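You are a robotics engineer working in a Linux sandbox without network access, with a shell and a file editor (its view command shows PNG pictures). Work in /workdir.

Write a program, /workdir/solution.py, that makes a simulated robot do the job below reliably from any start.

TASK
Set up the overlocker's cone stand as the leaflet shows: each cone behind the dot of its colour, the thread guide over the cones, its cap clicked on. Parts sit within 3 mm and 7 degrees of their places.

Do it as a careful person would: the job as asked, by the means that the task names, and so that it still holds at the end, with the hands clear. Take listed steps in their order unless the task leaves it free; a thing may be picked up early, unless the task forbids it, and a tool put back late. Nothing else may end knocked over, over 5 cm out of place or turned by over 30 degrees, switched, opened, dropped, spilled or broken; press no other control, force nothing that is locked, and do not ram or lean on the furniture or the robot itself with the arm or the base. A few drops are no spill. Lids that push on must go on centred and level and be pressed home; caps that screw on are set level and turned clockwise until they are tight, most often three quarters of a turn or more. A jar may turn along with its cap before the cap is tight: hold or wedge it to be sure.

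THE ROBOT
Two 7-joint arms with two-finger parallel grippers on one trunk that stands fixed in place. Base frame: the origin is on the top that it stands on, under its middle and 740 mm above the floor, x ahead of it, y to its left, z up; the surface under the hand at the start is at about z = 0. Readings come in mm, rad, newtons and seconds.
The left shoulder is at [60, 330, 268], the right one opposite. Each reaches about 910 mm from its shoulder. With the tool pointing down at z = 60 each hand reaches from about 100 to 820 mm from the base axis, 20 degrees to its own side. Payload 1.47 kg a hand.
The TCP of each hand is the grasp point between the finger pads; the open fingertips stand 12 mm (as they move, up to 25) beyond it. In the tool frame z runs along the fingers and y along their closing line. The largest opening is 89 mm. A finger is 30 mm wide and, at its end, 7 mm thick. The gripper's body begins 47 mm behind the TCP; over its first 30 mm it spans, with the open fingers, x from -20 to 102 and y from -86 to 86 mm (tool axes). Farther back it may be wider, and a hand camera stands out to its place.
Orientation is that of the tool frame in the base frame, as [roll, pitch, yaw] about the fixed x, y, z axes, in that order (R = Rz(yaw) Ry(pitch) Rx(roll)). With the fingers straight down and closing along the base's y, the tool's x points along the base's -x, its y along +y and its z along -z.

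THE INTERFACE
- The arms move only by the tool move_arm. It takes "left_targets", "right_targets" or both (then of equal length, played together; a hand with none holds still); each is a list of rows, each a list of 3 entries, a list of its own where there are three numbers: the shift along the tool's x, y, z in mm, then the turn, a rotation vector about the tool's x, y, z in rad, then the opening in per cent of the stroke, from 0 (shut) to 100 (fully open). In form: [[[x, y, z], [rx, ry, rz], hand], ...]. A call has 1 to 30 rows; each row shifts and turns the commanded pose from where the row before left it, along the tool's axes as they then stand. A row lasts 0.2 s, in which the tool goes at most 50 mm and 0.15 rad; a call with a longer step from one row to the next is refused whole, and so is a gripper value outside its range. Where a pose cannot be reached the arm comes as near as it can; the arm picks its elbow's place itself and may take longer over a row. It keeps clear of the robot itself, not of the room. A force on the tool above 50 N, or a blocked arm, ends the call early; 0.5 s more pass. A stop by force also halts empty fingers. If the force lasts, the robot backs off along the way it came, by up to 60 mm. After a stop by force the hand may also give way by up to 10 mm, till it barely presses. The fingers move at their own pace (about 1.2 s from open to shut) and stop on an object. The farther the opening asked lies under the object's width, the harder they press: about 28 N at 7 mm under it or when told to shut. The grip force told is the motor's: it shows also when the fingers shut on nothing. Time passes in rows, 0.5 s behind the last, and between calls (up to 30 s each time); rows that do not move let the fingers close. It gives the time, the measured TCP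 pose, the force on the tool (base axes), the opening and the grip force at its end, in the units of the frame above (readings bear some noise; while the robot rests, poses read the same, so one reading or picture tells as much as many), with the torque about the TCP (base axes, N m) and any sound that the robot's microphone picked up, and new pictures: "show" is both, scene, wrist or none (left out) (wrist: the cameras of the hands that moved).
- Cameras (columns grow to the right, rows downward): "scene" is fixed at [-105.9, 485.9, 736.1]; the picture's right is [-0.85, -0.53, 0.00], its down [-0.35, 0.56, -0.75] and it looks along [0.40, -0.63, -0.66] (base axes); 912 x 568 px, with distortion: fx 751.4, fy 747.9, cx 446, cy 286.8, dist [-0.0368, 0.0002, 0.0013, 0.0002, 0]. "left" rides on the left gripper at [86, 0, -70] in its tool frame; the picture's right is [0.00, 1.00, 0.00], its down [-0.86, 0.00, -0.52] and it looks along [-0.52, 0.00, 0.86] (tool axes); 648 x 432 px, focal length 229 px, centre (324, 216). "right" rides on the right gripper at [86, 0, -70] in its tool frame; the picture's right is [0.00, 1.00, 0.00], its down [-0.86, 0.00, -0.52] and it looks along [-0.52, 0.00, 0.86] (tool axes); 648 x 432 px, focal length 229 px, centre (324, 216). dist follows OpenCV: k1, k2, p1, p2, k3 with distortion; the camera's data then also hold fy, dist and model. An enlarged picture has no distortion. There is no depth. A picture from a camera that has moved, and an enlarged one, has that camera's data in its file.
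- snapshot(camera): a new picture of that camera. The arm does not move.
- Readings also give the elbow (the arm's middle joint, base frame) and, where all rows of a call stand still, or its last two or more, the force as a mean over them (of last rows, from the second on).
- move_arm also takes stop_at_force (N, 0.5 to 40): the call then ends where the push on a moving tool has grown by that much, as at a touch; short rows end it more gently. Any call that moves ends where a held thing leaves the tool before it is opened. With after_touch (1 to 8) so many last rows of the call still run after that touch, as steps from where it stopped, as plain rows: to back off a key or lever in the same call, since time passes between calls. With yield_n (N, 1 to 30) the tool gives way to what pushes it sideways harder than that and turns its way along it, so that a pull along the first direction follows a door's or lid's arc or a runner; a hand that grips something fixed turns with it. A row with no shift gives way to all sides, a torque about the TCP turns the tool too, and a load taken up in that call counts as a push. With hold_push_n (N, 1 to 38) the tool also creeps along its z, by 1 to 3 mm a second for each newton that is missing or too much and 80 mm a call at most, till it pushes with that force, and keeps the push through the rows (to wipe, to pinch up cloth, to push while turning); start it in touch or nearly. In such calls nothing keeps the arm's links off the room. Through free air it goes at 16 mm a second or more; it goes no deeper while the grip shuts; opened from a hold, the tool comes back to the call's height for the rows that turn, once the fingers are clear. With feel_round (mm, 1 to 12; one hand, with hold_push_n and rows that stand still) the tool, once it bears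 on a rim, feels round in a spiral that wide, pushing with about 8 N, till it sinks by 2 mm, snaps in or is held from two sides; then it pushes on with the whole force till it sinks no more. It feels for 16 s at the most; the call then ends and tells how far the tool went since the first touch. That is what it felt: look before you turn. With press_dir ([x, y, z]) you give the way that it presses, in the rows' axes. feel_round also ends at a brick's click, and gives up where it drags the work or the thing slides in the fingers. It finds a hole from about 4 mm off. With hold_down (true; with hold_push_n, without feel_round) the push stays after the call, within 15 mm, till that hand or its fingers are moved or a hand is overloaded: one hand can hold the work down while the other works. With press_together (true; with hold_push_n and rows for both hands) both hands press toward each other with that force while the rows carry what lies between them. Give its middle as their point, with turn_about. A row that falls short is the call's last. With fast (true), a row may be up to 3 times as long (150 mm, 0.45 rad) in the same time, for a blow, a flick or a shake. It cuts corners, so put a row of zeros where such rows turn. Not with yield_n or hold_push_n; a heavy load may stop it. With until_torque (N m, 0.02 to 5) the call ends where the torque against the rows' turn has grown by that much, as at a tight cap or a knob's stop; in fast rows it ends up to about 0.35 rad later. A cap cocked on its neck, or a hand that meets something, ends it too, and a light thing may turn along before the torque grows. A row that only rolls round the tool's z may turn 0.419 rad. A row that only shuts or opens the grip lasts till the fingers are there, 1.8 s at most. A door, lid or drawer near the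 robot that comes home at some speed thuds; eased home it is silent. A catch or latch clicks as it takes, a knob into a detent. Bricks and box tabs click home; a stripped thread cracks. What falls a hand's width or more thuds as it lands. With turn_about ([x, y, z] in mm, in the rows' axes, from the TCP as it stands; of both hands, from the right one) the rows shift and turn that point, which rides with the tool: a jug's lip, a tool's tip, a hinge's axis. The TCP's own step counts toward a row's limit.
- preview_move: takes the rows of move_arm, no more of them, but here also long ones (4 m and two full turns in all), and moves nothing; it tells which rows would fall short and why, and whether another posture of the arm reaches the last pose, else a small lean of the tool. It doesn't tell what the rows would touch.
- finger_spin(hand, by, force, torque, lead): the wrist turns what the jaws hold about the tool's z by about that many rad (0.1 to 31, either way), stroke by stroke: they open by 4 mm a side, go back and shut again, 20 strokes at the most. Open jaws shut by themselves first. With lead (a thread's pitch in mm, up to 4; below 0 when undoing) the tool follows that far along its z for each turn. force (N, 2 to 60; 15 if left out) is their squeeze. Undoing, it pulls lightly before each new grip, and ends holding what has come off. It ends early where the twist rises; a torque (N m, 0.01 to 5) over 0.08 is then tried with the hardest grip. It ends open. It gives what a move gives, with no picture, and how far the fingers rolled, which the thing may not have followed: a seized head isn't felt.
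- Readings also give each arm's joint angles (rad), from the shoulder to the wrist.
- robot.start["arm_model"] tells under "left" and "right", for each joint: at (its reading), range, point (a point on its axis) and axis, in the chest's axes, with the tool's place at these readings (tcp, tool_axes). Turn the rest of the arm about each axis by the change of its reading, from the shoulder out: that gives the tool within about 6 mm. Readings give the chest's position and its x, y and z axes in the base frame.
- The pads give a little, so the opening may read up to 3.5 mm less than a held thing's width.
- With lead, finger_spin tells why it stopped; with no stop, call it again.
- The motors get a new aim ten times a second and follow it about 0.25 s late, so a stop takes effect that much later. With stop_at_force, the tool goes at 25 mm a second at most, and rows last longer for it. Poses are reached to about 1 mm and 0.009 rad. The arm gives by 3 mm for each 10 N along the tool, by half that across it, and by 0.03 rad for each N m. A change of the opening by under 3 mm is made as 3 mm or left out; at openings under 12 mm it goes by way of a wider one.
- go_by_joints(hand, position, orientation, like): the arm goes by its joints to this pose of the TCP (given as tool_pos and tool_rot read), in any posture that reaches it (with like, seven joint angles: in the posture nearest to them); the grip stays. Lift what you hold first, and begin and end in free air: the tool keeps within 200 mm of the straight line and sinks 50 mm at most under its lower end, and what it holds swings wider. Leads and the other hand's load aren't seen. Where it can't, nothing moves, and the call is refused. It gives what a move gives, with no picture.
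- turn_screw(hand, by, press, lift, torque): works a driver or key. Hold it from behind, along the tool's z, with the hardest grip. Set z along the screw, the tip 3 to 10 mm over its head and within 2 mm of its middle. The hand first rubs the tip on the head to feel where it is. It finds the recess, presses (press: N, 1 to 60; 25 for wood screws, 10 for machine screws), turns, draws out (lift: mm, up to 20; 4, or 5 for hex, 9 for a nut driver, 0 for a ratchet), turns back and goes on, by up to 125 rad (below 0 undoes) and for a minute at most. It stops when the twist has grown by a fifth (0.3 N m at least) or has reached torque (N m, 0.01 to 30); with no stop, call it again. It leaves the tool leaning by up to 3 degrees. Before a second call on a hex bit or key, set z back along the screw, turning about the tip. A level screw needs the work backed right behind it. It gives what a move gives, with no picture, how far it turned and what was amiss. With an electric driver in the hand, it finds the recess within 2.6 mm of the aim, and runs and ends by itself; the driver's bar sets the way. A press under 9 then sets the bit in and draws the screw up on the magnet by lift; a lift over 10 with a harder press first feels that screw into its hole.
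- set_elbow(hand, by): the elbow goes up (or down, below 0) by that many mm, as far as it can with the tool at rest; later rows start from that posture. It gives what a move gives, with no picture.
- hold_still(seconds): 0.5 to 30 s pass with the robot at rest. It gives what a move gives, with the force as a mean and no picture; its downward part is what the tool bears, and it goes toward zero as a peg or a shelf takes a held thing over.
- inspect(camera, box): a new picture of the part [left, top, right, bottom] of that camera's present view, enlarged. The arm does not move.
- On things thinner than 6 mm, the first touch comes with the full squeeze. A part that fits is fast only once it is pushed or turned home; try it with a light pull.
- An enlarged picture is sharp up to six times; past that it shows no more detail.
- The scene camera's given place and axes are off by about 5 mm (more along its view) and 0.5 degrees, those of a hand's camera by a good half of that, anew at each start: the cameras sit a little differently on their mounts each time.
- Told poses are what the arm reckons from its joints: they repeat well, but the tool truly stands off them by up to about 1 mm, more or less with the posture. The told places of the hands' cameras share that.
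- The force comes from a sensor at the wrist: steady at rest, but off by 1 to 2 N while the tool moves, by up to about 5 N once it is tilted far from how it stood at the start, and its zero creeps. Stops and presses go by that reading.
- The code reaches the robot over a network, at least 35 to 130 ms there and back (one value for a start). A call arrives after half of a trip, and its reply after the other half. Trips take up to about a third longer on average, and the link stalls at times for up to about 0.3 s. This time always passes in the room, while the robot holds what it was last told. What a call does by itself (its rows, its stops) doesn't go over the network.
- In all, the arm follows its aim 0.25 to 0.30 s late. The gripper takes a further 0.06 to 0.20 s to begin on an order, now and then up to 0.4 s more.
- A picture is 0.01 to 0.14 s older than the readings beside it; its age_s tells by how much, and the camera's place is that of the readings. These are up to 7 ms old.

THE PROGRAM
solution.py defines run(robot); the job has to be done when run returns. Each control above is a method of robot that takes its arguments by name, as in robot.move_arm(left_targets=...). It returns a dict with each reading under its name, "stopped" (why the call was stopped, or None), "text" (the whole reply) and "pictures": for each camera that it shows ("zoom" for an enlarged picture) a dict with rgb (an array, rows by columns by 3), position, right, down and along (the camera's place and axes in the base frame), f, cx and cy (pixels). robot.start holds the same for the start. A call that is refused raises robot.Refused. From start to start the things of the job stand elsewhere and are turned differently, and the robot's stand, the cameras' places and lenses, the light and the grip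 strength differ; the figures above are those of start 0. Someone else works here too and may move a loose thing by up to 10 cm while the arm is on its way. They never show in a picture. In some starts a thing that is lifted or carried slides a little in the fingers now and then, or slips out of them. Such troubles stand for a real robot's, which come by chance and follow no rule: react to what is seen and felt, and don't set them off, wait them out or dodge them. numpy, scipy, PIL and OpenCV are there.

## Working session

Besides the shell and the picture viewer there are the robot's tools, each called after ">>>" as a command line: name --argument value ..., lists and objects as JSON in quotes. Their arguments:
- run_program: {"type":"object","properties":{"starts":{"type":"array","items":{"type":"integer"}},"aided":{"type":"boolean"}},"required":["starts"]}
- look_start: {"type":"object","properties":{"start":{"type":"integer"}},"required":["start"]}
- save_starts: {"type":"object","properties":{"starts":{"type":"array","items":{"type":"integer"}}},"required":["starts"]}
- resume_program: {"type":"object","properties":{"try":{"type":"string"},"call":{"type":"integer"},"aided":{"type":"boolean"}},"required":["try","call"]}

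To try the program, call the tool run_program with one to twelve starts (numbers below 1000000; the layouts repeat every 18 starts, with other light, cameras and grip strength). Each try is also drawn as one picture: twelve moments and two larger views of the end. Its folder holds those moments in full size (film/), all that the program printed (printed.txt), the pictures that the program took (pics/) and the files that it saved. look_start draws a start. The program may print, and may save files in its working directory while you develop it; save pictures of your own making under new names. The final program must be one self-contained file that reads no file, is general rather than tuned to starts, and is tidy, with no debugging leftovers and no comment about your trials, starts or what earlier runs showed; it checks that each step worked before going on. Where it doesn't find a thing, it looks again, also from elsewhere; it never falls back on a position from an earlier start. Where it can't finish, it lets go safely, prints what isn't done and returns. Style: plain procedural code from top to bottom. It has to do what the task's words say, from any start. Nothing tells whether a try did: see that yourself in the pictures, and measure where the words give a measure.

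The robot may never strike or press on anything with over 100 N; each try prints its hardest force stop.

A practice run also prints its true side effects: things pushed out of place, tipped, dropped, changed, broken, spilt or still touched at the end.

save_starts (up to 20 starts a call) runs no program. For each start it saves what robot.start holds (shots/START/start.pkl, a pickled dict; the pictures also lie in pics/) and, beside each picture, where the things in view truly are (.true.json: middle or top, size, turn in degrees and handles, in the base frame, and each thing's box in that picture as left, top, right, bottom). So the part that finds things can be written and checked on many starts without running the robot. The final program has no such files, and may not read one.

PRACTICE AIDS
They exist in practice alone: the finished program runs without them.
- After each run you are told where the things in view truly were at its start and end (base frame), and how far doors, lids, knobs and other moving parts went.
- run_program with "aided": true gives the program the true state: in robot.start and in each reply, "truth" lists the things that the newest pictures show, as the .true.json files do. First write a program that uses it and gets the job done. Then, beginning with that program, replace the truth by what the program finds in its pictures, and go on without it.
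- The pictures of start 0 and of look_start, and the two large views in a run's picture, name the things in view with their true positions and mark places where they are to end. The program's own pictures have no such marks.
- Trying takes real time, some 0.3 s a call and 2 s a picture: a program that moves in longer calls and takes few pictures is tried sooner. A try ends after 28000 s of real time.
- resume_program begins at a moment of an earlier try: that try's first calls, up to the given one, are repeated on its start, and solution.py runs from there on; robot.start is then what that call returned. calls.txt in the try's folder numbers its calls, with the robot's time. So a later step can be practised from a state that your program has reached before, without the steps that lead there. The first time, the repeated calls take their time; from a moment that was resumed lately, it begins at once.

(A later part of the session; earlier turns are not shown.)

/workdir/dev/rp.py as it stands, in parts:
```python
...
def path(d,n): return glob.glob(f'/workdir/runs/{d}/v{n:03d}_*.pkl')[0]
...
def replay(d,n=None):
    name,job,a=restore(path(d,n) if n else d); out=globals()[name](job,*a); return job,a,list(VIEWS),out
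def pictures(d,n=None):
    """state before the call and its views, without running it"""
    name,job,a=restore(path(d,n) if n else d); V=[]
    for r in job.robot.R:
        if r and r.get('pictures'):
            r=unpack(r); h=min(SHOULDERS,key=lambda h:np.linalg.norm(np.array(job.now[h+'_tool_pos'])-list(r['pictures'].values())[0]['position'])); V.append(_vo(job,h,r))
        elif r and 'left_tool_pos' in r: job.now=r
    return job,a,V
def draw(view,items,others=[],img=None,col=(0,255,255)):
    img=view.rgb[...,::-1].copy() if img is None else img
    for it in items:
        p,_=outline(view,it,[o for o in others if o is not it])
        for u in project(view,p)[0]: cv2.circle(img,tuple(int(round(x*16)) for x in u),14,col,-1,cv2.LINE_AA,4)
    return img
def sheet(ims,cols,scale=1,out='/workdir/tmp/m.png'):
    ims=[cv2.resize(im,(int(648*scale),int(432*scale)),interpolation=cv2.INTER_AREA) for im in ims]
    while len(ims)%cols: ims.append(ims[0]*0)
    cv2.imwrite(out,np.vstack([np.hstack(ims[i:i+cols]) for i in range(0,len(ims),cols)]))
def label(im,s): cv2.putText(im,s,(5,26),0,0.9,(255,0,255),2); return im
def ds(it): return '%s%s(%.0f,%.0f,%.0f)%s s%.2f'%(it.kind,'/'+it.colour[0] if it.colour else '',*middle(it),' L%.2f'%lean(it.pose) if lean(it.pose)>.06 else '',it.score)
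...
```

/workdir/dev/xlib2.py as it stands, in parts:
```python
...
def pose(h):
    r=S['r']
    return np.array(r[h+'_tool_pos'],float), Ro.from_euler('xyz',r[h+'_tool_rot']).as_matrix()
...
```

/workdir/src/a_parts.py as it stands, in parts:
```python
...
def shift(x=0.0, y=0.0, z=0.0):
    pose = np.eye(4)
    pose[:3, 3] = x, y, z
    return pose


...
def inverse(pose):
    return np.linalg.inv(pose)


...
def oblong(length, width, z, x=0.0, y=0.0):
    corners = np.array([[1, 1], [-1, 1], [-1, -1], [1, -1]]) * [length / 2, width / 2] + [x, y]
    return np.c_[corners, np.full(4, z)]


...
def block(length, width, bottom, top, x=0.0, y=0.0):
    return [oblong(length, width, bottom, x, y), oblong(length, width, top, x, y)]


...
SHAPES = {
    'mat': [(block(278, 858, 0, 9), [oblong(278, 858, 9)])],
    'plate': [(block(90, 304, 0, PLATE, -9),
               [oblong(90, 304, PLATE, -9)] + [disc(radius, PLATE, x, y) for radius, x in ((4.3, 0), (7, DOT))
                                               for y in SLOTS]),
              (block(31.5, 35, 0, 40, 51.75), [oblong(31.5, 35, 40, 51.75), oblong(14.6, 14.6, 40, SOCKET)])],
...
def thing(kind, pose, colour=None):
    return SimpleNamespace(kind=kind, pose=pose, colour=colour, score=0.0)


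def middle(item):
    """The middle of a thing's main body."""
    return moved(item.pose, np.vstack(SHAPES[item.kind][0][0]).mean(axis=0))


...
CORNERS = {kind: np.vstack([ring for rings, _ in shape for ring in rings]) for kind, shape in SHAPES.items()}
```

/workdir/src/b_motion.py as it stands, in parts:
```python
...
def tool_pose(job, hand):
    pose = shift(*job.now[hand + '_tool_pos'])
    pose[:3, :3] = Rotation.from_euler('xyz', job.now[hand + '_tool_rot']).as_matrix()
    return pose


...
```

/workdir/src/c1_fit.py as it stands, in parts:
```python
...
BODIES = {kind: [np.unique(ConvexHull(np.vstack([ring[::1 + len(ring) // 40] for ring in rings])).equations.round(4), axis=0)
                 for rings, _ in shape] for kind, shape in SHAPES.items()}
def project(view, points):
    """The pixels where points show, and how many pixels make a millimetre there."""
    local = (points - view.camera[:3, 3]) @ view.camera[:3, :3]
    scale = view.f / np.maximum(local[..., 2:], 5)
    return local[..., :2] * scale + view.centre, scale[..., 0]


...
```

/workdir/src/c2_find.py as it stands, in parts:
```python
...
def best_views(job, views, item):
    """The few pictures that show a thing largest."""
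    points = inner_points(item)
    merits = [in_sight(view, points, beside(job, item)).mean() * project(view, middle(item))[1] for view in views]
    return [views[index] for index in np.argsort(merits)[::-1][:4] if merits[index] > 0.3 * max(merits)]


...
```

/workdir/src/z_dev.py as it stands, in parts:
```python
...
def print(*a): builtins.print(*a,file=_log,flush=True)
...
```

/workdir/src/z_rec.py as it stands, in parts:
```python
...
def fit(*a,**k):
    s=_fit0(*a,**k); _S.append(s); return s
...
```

```bash
cd /workdir && export OMP_NUM_THREADS=1 OPENBLAS_NUM_THREADS=1; for d in runs/021_*; do echo $d; grep -h 'measure_grip' $d/log.txt; done; cat > tmp/g1.py <<'E'
exec(open('dev/rp.py').read())
ims=[]
for d,n in [('021_start51',4),('021_start51',25),('021_start53',4),('021_start51',11),('021_start49',4),('021_start52',4)]:
    try: f=path(d,n)
    except IndexError: continue
    if 'measure_grip' not in f: print('no',f); continue
    job,a,V=pictures(d,n); plan=a[0]
    held=thing(plan.item.kind,tool_pose(job,plan.hand)@inverse(plan.grip))
    im=draw(V[0],[held]); ims.append(label(im,f'{d[-2:]} v{n}'))
sheet(ims,3,0.8)
E
python3 tmp/g1.py
```

```text
runs/021_start43
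runs/021_start48
  v004 measure_grip [0s] d [-0.1  0.   0.1] r [-0.   0.4 -0. ] s0.70
  v009 measure_grip [0s] d [-1.3  0.2  1.3] r [-0.1  1.  -0. ] s0.68
  v014 measure_grip [0s] d [ 1.1 -0.1 -0.1] r [-0.1 -0.  -0. ] s0.64
  v019 measure_grip [0s] d [ 0.5 -0.4 -0.4] r [0. 0. 0.] s0.62
  v024 measure_grip [0s] d [ 1.3 -0.  -2. ] r [-0.   0.7  0. ] s0.58
  v029 measure_grip [0s] d [ 2.4 -0.  -7. ] r [-0.1 11.3  0. ] s0.55
  v035 measure_grip [0s] d [ 2.5  0.1 -7.1] r [ 0.1 10.9 -0.1] s0.50
  v041 measure_grip [0s] d [ 2.2  0.  -3.2] r [-0.   0.3 -0. ] s0.38
  v044 measure_grip [0s] d [ 1.8  0.1 -7.8] r [-1.1 10.8 -0.1] s0.51
  v050 measure_grip [0s] d [  3.9   0.1 -10.1] r [ 1.5 10.1 -0.6] s0.63
  v053 measure_grip [0s] d [ 1.   0.1 -6.6] r [-0.   1.2  0. ] s0.64
runs/021_start49
  v004 measure_grip [0s] d [ 0.8 -0.4  0.2] r [-0.1  0.4 -0. ] s0.70
  v009 measure_grip [0s] d [ 1.4 -0.  -0.3] r [-0.2 -0.7  0. ] s0.56
  v014 measure_grip [0s] d [ 0.2 -0.3 -0.4] r [-0.4 -0.8  0. ] s0.62
  v019 measure_grip [0s] d [ 1.4 -0.4 -0. ] r [-0.2  0.2  0. ] s0.61
  v024 measure_grip [0s] d [ 0.9 -0.3 -2.4] r [-0.   1.3  0. ] s0.56
  v029 measure_grip [0s] d [ 1.2  0.1 -1.1] r [-0.   0.8  0. ] s0.55
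  v034 measure_grip [0s] d [ 2.8 -0.2 -7.3] r [ 0.  11.7 -0.1] s0.51
  v040 measure_grip [0s] d [ 4.4 -0.1 -8.6] r [ 0.5  5.  -0.4] s0.53
  v046 measure_grip [0s] d [ 2.2 -0.4 -7.6] r [1.1 7.3 0.1] s0.55
runs/021_start51
  v004 measure_grip [0s] d [ 6.3  0.1 -4.5] r [ 0.  14.8 -0. ] s0.50
  v006 measure_grip [0s] d [ 1.2 -0.3  0.2] r [-0.  -0.4  0. ] s0.45
  v008 measure_grip [0s] d [-4.4  0.2  1.7] r [  0.3 -16.9  -0.1] s0.45
  v013 measure_grip [0s] d [ 0.4 -0.8 -0.7] r [ 0.1 -0.5  0. ] s0.68
  v018 measure_grip [0s] d [-1.1 -0.6  1.2] r [ 0.1  0.7 -0. ] s0.71
  v025 measure_grip [0s] d [ 7.2 -0.2 -0.8] r [  0.5 -48.6  -0.1] s0.33
runs/021_start52
  v004 measure_grip [0s] d [ 0.1 -0.3 -0.1] r [-0.2 -0.  -0. ] s0.63
  v009 measure_grip [0s] d [ 1.  -0.6 -1.2] r [-0.1 -0.2  0. ] s0.59
  v014 measure_grip [0s] d [ 0.3 -0.3 -1.9] r [ 0.5 -2.  -0. ] s0.56
  v019 measure_grip [0s] d [ 0.4  1.  -0.1] r [ 0.1  1.8 -0. ] s0.67
  v024 measure_grip [0s] d [ 1.7 -0.3 -0.8] r [ 0. -0.  0.] s0.58
  v029 measure_grip [0s] d [ 1.6 -0.4 -9.1] r [ 0.5 14.2  0.1] s0.52
runs/021_start53
  v004 measure_grip [0s] d [-1.  -0.  -8.4] r [-0.1 -0.2 -0. ] s0.66
  v009 measure_grip [0s] d [-0.3 -0.5  0.4] r [ 0.   0.3 -0. ] s0.74
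  v014 measure_grip [0s] d [0.5 0.2 0.7] r [-0.1 -0.1 -0. ] s0.67
  v019 measure_grip [0s] d [-0.5  0.   0.6] r [-0.1 -0.1 -0. ] s0.67
  v024 measure_grip [0s] d [ 0.4 -0.1 -1.8] r [-0.   0.2  0. ] s0.55
  v029 measure_grip [0s] d [ 2.3 -0.2 -6.6] r [-0.2 10.4 -0.1] s0.53
  v039 measure_grip [0s] d [ 5.1  0.3 -9.7] r [ 0.9 10.5 -0.1] s0.53
  v047 measure_grip [0s] d [ 2.4 -0.1 -8. ] r [-0.6 12.8 -0.1] s0.48
  v053 measure_grip [0s] d [ 1.1 -0.1 -2.3] r [ 0.   0.8 -0. ] s0.56
  v055 measure_grip [0s] d [ 0. -0.  0.] r [-0.  0.  0.] s0.23
no /workdir/runs/021_start51/v011_look_again.pkl
```

```bash
cd /workdir && export OMP_NUM_THREADS=1 OPENBLAS_NUM_THREADS=1; cat > tmp/g1.py <<'E'
exec(open('dev/rp.py').read())
ims=[]
for d,n in [('021_start51',4),('021_start51',25),('021_start53',4),('021_start49',4),('021_start48',29),('021_start53',29)]:
    job,a,V=pictures(d,n); plan=a[0]
    held=thing(plan.item.kind,tool_pose(job,plan.hand)@inverse(plan.grip))
    im=draw(V[0],[held]); ims.append(label(im,f'{d[-2:]} v{n}'))
sheet(ims,3,0.9)
E
python3 tmp/g1.py
```

```text
(no output)
```

View /workdir/tmp/m.png

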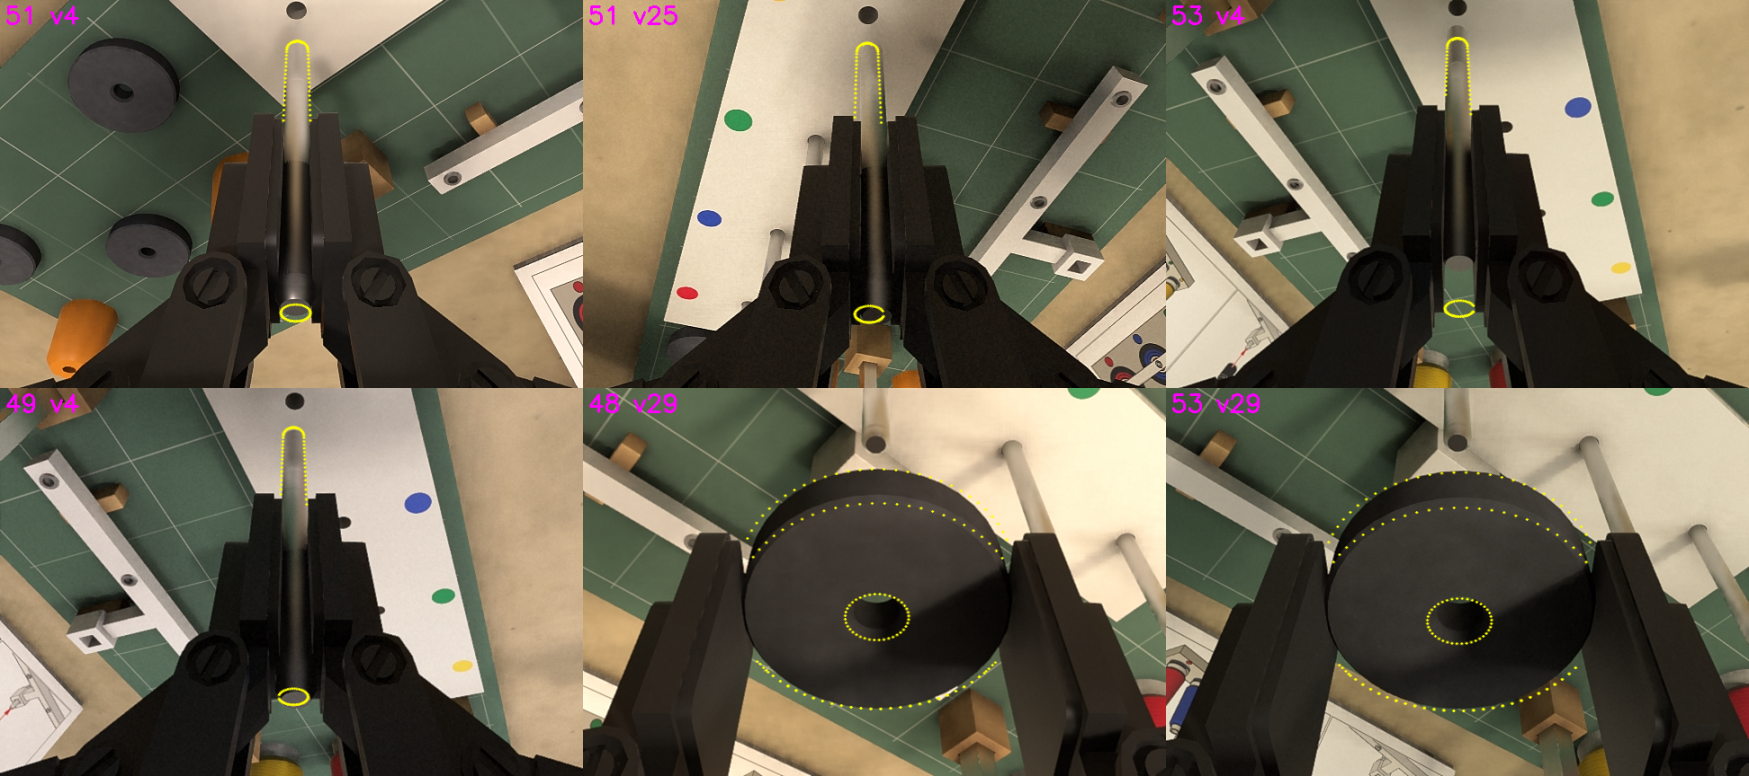

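```bash
cd /workdir && for s in 48 49 52 53; do echo == $s; grep -n -A8 'measure_grip' runs/021_start$s/log.txt | head -42 | cut -c1-190 | grep -v '^--' | awk '/measure_grip|measure_seat|\[9, 4\]|\[4, 9\]|touch/' ; done
```

```text
== 48
55:  v004 measure_grip [0s] d [-0.1  0.   0.1] r [-0.   0.4 -0. ] s0.70
56-  v005 measure_seat [0s] d [-0.8 -0.9 -0. ] r [ 0.  0. -0.] s['0.62']
60-   #77 141s r m [ 257.3 -314.6   93.6] F [-0.4  0.   0.8] w 8.0 23.1 [5]  stopped in row 6 (right hand): touch; the  
81:  v009 measure_grip [0s] d [-1.3  0.2  1.3] r [-0.1  1.  -0. ] s0.68
82-  v010 measure_seat [0s] d [ 0.5  0.5 -0.1] r [-0.  0. -0.] s['0.65']
86-   #102 171s r m [ 257.1 -237.    93.2] F [-0.4 -0.2  0.4] w 8.0 23.4 [5]  stopped in row 5 (right hand): touch; the  
106:  v014 measure_grip [0s] d [ 1.1 -0.1 -0.1] r [-0.1 -0.  -0. ] s0.64
107-  v015 measure_seat [0s] d [-0.7 -0.   0. ] r [-0.   0.   0.1] s['0.63']
111-   #126 208s r m [ 256.9 -161.    93.1] F [-0.6 -0.3  0.9] w 8.0 23.4 [5]  stopped in row 6 (right hand): touch; the  
129:  v019 measure_grip [0s] d [ 0.5 -0.4 -0.4] r [0. 0. 0.] s0.62
130-  v020 measure_seat [0s] d [ 0.5 -0.4  0. ] r [-0.   0.   0.2] s['0.59']
134-   #148 237s r m [256.6 -85.6  94.2] F [-1.   0.2  1.1] w 8.0 22.3 [5]  stopped in row 6 (right hand): touch; the  
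159:  v024 measure_grip [0s] d [ 1.3 -0.  -2. ] r [-0.   0.7  0. ] s0.58
160-  v025 measure_seat [0s] d [-0.4 -0.1 -0. ] r [ 0.  -0.  -0.1] s['0.66', '0.57']
== 49
55:  v004 measure_grip [0s] d [ 0.8 -0.4  0.2] r [-0.1  0.4 -0. ] s0.70
56-  v005 measure_seat [0s] d [-1.2  0.3 -0. ] r [ 0.  -0.  -0.1] s['0.74']
60-   #77 140s r m [ 256.8 -314.5   93. ] F [0.1 0.2 0.4] w 7.9 28.1 [5]  stopped in row 6 (right hand): touch; the  
81:  v009 measure_grip [0s] d [ 1.4 -0.  -0.3] r [-0.2 -0.7  0. ] s0.56
82-  v010 measure_seat [0s] d [ 0.3 -0.4 -0. ] r [0.  0.  0.2] s['0.65']
86-   #102 169s r m [ 256.6 -237.3   93.1] F [-0.2 -0.3  0.5] w 7.9 28.4 [5]  stopped in row 6 (right hand): touch; the  
106:  v014 measure_grip [0s] d [ 0.2 -0.3 -0.4] r [-0.4 -0.8  0. ] s0.62
107-  v015 measure_seat [0s] d [0.3 0.3 0. ] r [-0.   0.   0.1] s['0.83']
111-   #126 202s r m [ 256.5 -162.2   93.7] F [-0.7 -0.6  0.3] w 7.9 27.4 [5]  stopped in row 6 (right hand): touch; the  
129:  v019 measure_grip [0s] d [ 1.4 -0.4 -0. ] r [-0.2  0.2  0. ] s0.61
130-  v020 measure_seat [0s] d [ 0.6  0.3 -0. ] r [ 0.  -0.   0.1] s['0.61']
134-   #148 230s r m [256.1 -84.7  93.3] F [ 0.1 -0.2  0.3] w 7.9 27.9 [5]  stopped in row 6 (right hand): touch; the  
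156:  v024 measure_grip [0s] d [ 0.9 -0.3 -2.4] r [-0.   1.3  0. ] s0.56
157-  v025 measure_seat [0s] d [-1.8 -0.1  0. ] r [ 0.1  0.1 -0.2] s['0.67', '0.57']
== 52
49:  v004 measure_grip [0s] d [ 0.1 -0.3 -0.1] r [-0.2 -0.  -0. ] s0.63
50-  v005 measure_seat [0s] d [-0.9 -0.3  0. ] r [-0.  0. -0.] s['0.75']
54-   #71 131s r m [ 258.6 -163.2   92.9] F [-0.2  0.3  0.3] w 8.0 28.2 [5]  stopped in row 6 (right hand): touch; the  
72:  v009 measure_grip [0s] d [ 1.  -0.6 -1.2] r [-0.1 -0.2  0. ] s0.59
73-  v010 measure_seat [0s] d [ 0.4  0.5 -0. ] r [0. 0. 0.] s['0.71']
77-   #93 159s r m [258.5 -86.6  92.6] F [-0.6  0.1  0.8] w 8.0 27.9 [5]  stopped in row 6 (right hand): touch; the  
103:  v014 measure_grip [0s] d [ 0.3 -0.3 -1.9] r [ 0.5 -2.  -0. ] s0.56
104-  v015 measure_seat [0s] d [-0.8 -0.1 -0. ] r [-0.  -0.  -0.1] s['0.67']
129:  v019 measure_grip [0s] d [ 0.4  1.  -0.1] r [ 0.1  1.8 -0. ] s0.67
130-  v020 measure_seat [0s] d [ 0.7 -1.1 -0. ] r [0.  0.  0.1] s['0.63']
134-   #148 238s l m [257.3  63.1  93.8] F [-0.2  0.4  0.3] w 8.0 28.1 [5]  stopped in row 5 (left hand): touch; the c 
156:  v024 measure_grip [0s] d [ 1.7 -0.3 -0.8] r [ 0. -0.  0.] s0.58
157-  v025 measure_seat [0s] d [-1.3  0.2 -0. ] r [-0.  -0.5 -0.1] s['0.71', '0.60']
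== 53
55:  v004 measure_grip [0s] d [-1.  -0.  -8.4] r [-0.1 -0.2 -0. ] s0.66
56-  v005 measure_seat [0s] d [-1.  -0.8 -0.1] r [ 0.  0. -0.] s['0.76']
60-   #77 143s r m [ 257.9 -313.   102.6] F [-0.2  0.   0.9] w 8.1 28.3 [5]  stopped in row 6 (right hand): touch; the  
81:  v009 measure_grip [0s] d [-0.3 -0.5  0.4] r [ 0.   0.3 -0. ] s0.74
82-  v010 measure_seat [0s] d [-0.1 -0.  -0.1] r [-0.  -0.  -0.1] s['0.72']
86-   #102 172s r m [ 257.2 -237.3   94. ] F [0.  0.1 0.8] w 8.1 27.6 [5]  stopped in row 6 (right hand): touch; the  
106:  v014 measure_grip [0s] d [0.5 0.2 0.7] r [-0.1 -0.1 -0. ] s0.67
107-  v015 measure_seat [0s] d [0.3 0.2 0.1] r [ 0.  -0.   0.1] s['0.83']
111-   #126 206s r m [ 257.3 -161.    93.3] F [-0.4  0.   0.5] w 8.1 28.1 [5]  stopped in row 6 (right hand): touch; the  
129:  v019 measure_grip [0s] d [-0.5  0.   0.6] r [-0.1 -0.1 -0. ] s0.67
130-  v020 measure_seat [0s] d [ 0.3 -0.  -0. ] r [ 0.  -0.   0.1] s['0.60']
134-   #148 232s r m [257.6 -86.1  93.3] F [-0.5 -0.1  0.3] w 8.1 27.8 [5]  stopped in row 6 (right hand): touch; the  
156:  v024 measure_grip [0s] d [ 0.4 -0.1 -1.8] r [-0.   0.2  0. ] s0.55
157-  v025 measure_seat [0s] d [-0.7 -0.1 -0. ] r [ 0.3  0.  -0.1] s['0.67', '0.60']
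```

```bash
cd /workdir && grep -n -B22 -A22 'v024 measure_grip' runs/021_start48/log.txt | cut -c1-200
```

```text
137-  v021 sits [0s] pin(258,-88,62) s0.70 d [ 0.1 -1.  -0. ] r [ 0.1  0.4 -0. ] True
138-   #152 241s r m [256.9 -86.2 230.6] F [-0.5  0.1  0.3] w 30.1 0.1    
139-== felt 0 real 310 cpu 39
140- take felt(137,-589,6) s0.63 right cost 11 flip True put toollean 0.00 pitch -0.00
141-   #153 243s r J [ 380.1 -299.5  299.6] F [-0.6 -0.1  0.2] w 29.6 0.0  [ 0.1 -0.5 -0.   2.3 -0.   1.4 -1.2]  
142-   #154 245s r J [ 312.9 -542.1  369.9] F [-0.6  0.1  0.2] w 30.1 0.1  [-0.7 -0.5  0.   2.1  0.   1.5 -1.6]  
143-#155 REFUSED go_by_joints it found no way there; nothing moved [ 312.4 -542.6  370. ]
144-   #156 251s r J [ 312.9 -542.1  369.8] F [-0.6  0.   0.2] w 30.1 0.0  [-1.9  0.1  1.3  1.6  3.1 -1.5  1.7]  
145-   #157 253s r J [ 312.3 -542.8  369.7] F [-0.6  0.1  0.3] w 30.1 0.0  [-1.9  0.1  1.3  1.6  3.1 -1.5  1.7]  
146-   #158 253s r J [ 312.3 -542.8  369.7] F [-0.6  0.   0.3] w 30.1 0.1  [-1.9  0.1  1.3  1.6  3.1 -1.5  1.7]  
147-   #159 254s r J [ 312.3 -542.8  369.7] F [-0.6  0.1  0.3] w 30.1 0.0  [-1.9  0.1  1.3  1.6  3.1 -1.5  1.7]  
148-   #160 258s r J [ 137.9 -589.2  229.9] F [-0.4  0.   0.4] w 30.1 0.0  [-0.8 -0.2 -0.4  2.2  3.1 -1.1 -1.4]  
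149-  v022 look_again [0s] +felt(36,-431,5) s0.65
150-   #163 260s r m [ 137.5 -589.4   82.5] F [-0.9  0.   0.4] w 68.0 0.1    
151-  v023 measure_loose [0s] felt(138,-589,6) s0.65 d [0.9 0.7 0. ] r [-0.4  0.1 -0. ] True
152-   #165 262s r m [ 138.5 -588.6   45.2] F [-0.5  0.   0. ] w 68.0 0.0    
153-   #166 263s r m [ 138.2 -588.1   25.4] F [-0.3 -0.3  0.1] w 68.0 0.0 [6]   
154-   #167 264s r m [ 138.2 -588.1   25.6] F [-0.7  0.3  1.3] w 50.4 2.5    
155-   #168 266s r m [ 138.1 -588.5   53.8] F [-0.6  0.   0. ] w 50.4 2.5 [12]   
156-   #169 268s r m [ 137.5 -588.3  230.3] F [-0.4  0.  -0.1] w 50.4 2.4    
157-   #170 269s r J [ 258.6 -316.   229.5] F [-0.3 -0.2  0.1] w 50.4 2.8  [ 0.4 -0.4 -0.2  2.4  3.  -1.1 -1.5]  
158-   #171 270s r m [ 258.2 -315.4  194.3] F [-0.6 -0.1  0.1] w 50.4 3.1    
159:  v024 measure_grip [0s] d [ 1.3 -0.  -2. ] r [-0.   0.7  0. ] s0.58
160-  v025 measure_seat [0s] d [-0.4 -0.1 -0. ] r [ 0.  -0.  -0.1] s['0.66', '0.57']
161-   #174 272s r m [ 257.9 -317.8  148.7] F [-0.4 -0.2  0.3] w 50.4 2.4    
162-   #175 274s r m [ 258.3 -317.6  136.5] F [-0.6 -0.1  0.1] w 50.4 2.6 [5]   
163-   #176 277s r m [ 258.1 -318.1   80.6] F [0.5 2.  1.3] w 49.9 2.0 [5]   
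164-   #177 278s r m [ 258.2 -318.1   74.8] F [-0.3  1.5  0.8] w 49.9 2.5 [5]   
165-   #178 279s r m [ 258.8 -318.7   74.4] F [-0.5  0.   0.4] w 68.0 0.1    
166-   #179 281s r m [ 258.5 -319.1  180.8] F [-0.4  0.   0.2] w 68.0 0.1    
167-  v026 sits [0s] felt(258,-316,38) s0.73 d [ 0.   1.1 -0.1] r [ 0.4 -0.4 -0.1] True
168-   #181 282s r m [ 258.5 -318.8  231.1] F [-0.5  0.1  0. ] w 68.0 0.2    
169-== felt 1 real 371 cpu 40
170- take felt(265,-499,14) s0.68 right cost 9 flip True put toollean 0.00 pitch -0.00
171-   #182 284s r J [ 265.2 -499.6  230. ] F [-0.5  0.1  0.3] w 68.0 0.0  [-0.2 -0.2 -0.4  2.2  3.1 -1.1 -0.7]  
172-  v027 look_again [0s] 
173-   #185 286s r m [ 265.2 -498.5   91.2] F [-0.3  0.3  0.2] w 68.0 0.0    
174-  v028 measure_loose [0s] felt(266,-498,14) s0.63 d [0.7 0.7 0.5] r [-0.2 -0.3  0. ] True
175-   #187 287s r m [ 266.  -497.7   53.7] F [-0.5  0.1  0.1] w 68.0 0.0    
176-   #188 288s r m [ 266.2 -497.9   34.1] F [-0.4  0.2  0.2] w 68.0 0.1 [6]   
177-   #189 290s r m [ 266.2 -497.9   34.3] F [-0.6  0.4  1.1] w 50.4 3.0    
178-   #190 292s r m [ 266.3 -498.1   62. ] F [-0.5  0.1  0.2] w 49.9 2.4 [12]   
179-   #191 293s r m [ 265.7 -498.6  230.4] F [-0.7  0.1  0.4] w 49.9 1.9    
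180-   #192 295s r J [ 256.5 -239.9  229.6] F [-0.5  0.   0.3] w 49.9 2.3  [ 0.7 -0.3 -0.2  2.4  3.1 -1.1 -0.1]  
181-   #193 296s r m [ 256.9 -239.   193.7] F [-0.5  0.3  0.4] w 49.9 2.9    
```

View /workdir/start0/pics/000_scene.png

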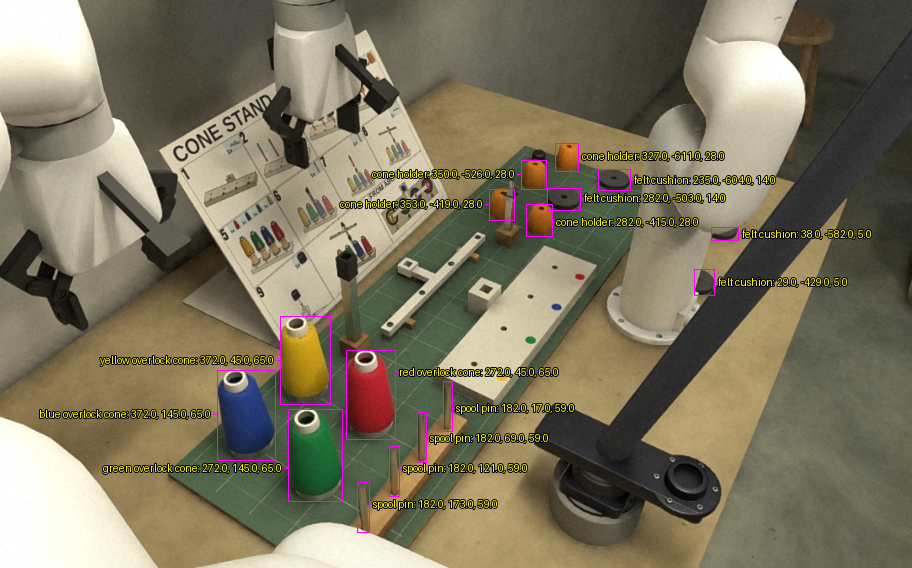

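```bash
cd /workdir && export OMP_NUM_THREADS=1 OPENBLAS_NUM_THREADS=1; cat > tmp/g2.py <<'E'
exec(open('dev/rp.py').read())
t=time.time()
job,a,V,out=replay('021_start43',1)
print(time.time()-t, [ds(i) for i in job.built], [ds(i) for i in job.things], job.table, job.whites)
sheet([draw(v,job.things+job.built,job.things+job.built[1:]) for v in V[2:]][:16],4,0.7)
E
python3 tmp/g2.py
```

```text
42.819929122924805 ['mat(332,-200,4) s0.50', 'plate(249,-200,20) s0.48', 'block(358,-354,21) s0.48', 'block(407,-34,20) s0.24'] ['holder(467,-545,32) s0.63', 'holder(319,-573,32) s0.54', 'holder(333,-415,32) s0.51', 'holder(424,-414,33) s0.40', 'guide(386,-199,28) s0.52', 'felt(325,-489,13) s0.57', 'felt(175,-621,8) L0.21 s0.57', 'felt(144,-524,-1) s0.55', 'felt(177,-423,10) L0.20 s0.54', 'thick mast(405,-35,76) s0.45', 'thin mast(358,-353,51) s0.42', 'pin(388,-124,12) L1.57 s0.53', 'cap(430,-644,12) L1.57 s0.46'] [[ -63.  -19.]
 [ -63. -793.]
 [ 642. -793.]
 [ 642.  -19.]] {'left': array([ 0.1, -0.2,  5.3], dtype=float32), 'right': array([ 0. , -0.1,  5.5], dtype=float32)}
```

View /workdir/tmp/m.png

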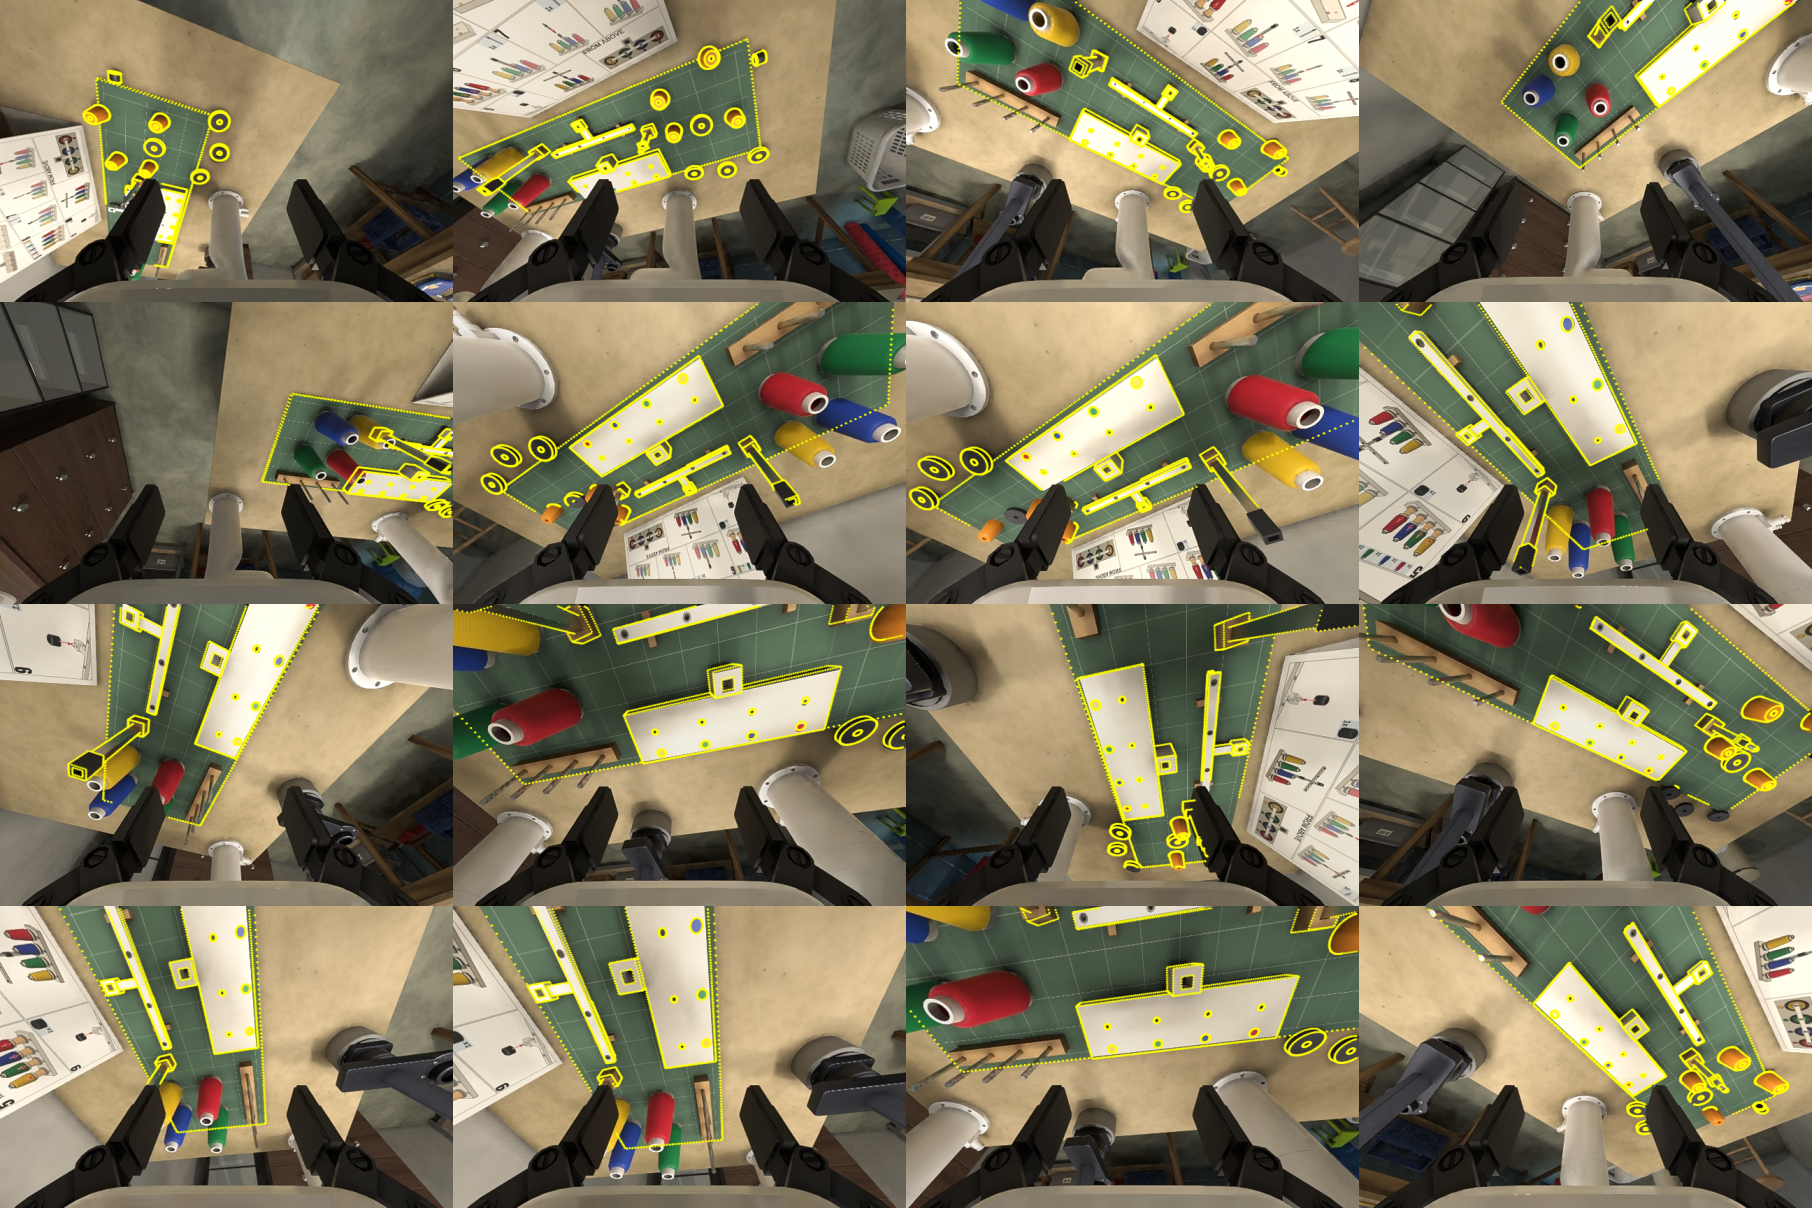

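```bash
cd /workdir && export OMP_NUM_THREADS=1 OPENBLAS_NUM_THREADS=1; cat > tmp/g3.py <<'E'
exec(open('dev/rp.py').read())
job,a,V,out=replay('021_start43',1)
b=job.built[3]
near=best_views(job,V,b)
ims=[]
for v in near:
    c=project(v,middle(b))[0].astype(int); 
    im=draw(v,[b]); x,y=np.clip(c,[54,36],[648-54,432-36]); ims.append(cv2.resize(v.rgb[y-36:y+36,x-54:x+54,::-1],(648,432),interpolation=cv2.INTER_CUBIC))
sheet(ims,2,0.7)
for L in (28,30,32,34,36):
  for H in (20,24,28,32,36):
    SHAPES['block']=[(block(L,L,0,H),[oblong(L,L,H)])]
    CORNERS['block']=np.vstack(SHAPES['block'][0][0]); BODIES['block']=[np.unique(ConvexHull(CORNERS['block']).equations.round(4),axis=0)]
    r=[]
    for bb in job.built[2:4]:
        t=thing('block',bb.pose); s=fit(best_views(job,V,bb),t,[o for o in job.things],shift(*middle(t)),(3,3,.2,.002,.002,.05),(6,6,0)); r.append('%.2f %s'%(s,t.pose[:3,3]))
    print(L,H,r)
E
python3 tmp/g3.py
```

```text
28 20 ['0.42 [ 358.1 -358.1    8.8]', '0.40 [405.8 -35.    8.4]']
28 24 ['0.57 [ 358.  -354.2    8.8]', '0.42 [405.7 -35.    8.4]']
28 28 ['0.40 [ 357.5 -350.4    8.7]', '0.47 [405.7 -35.    8.4]']
28 32 ['0.39 [ 357.9 -354.2    8.7]', '0.53 [404.9 -35.7   8.2]']
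28 36 ['0.34 [ 358.  -354.1    8.7]', '0.42 [405.5 -34.9   8.3]']
30 20 ['0.43 [ 358.5 -358.2    8.7]', '0.39 [407.3 -34.3   8.3]']
30 24 ['0.48 [ 358.6 -355.     8.7]', '0.42 [407.5 -34.4   8.3]']
30 28 ['0.33 [ 355.9 -351.5    8.7]', '0.48 [407.1 -34.9   8.3]']
30 32 ['0.32 [ 358.7 -355.2    8.7]', '0.34 [406.6 -35.7   8.3]']
30 36 ['0.28 [ 358.8 -355.     8.7]', '0.31 [407.7 -35.1   8.3]']
32 20 ['0.37 [ 359.8 -356.2    8.8]', '0.28 [409.2 -34.5   8.3]']
32 24 ['0.37 [ 359.7 -356.     8.7]', '0.33 [409.3 -33.1   8.3]']
32 28 ['0.27 [ 356.5 -352.7    8.7]', '0.32 [408.9 -35.1   8.3]']
32 32 ['0.29 [ 360.  -349.8    8.7]', '0.28 [407.9 -36.    8.3]']
32 36 ['0.25 [ 360.  -356.     8.7]', '0.25 [409.2 -35.2   8.3]']
34 20 ['0.32 [ 360.7 -360.4    8.7]', '0.25 [410.3 -35.6   8.3]']
34 24 ['0.37 [ 360.8 -357.     8.7]', '0.32 [409.3 -36.6   8.3]']
34 28 ['0.28 [ 360.6 -353.4    8.7]', '0.32 [409.2 -36.9   8.4]']
34 32 ['0.30 [ 360.5 -349.8    8.7]', '0.31 [408.5 -38.6   8.3]']
34 36 ['0.26 [ 361.  -357.1    8.7]', '0.21 [411.4 -34.8   8.4]']
36 20 ['0.34 [ 358.6 -359.3    8.7]', '0.30 [410.8 -37.8   8.3]']
36 24 ['0.36 [ 361.8 -358.     8.7]', '0.28 [410.4 -37.5   8.3]']
36 28 ['0.29 [ 361.8 -354.5    8.7]', '0.29 [410.7 -38.1   8.4]']
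36 32 ['0.29 [ 361.6 -350.8    8.8]', '0.29 [409.7 -39.5   8.3]']
36 36 ['0.28 [ 361.5 -347.6    8.7]', '0.28 [410.  -31.    8.4]']
```

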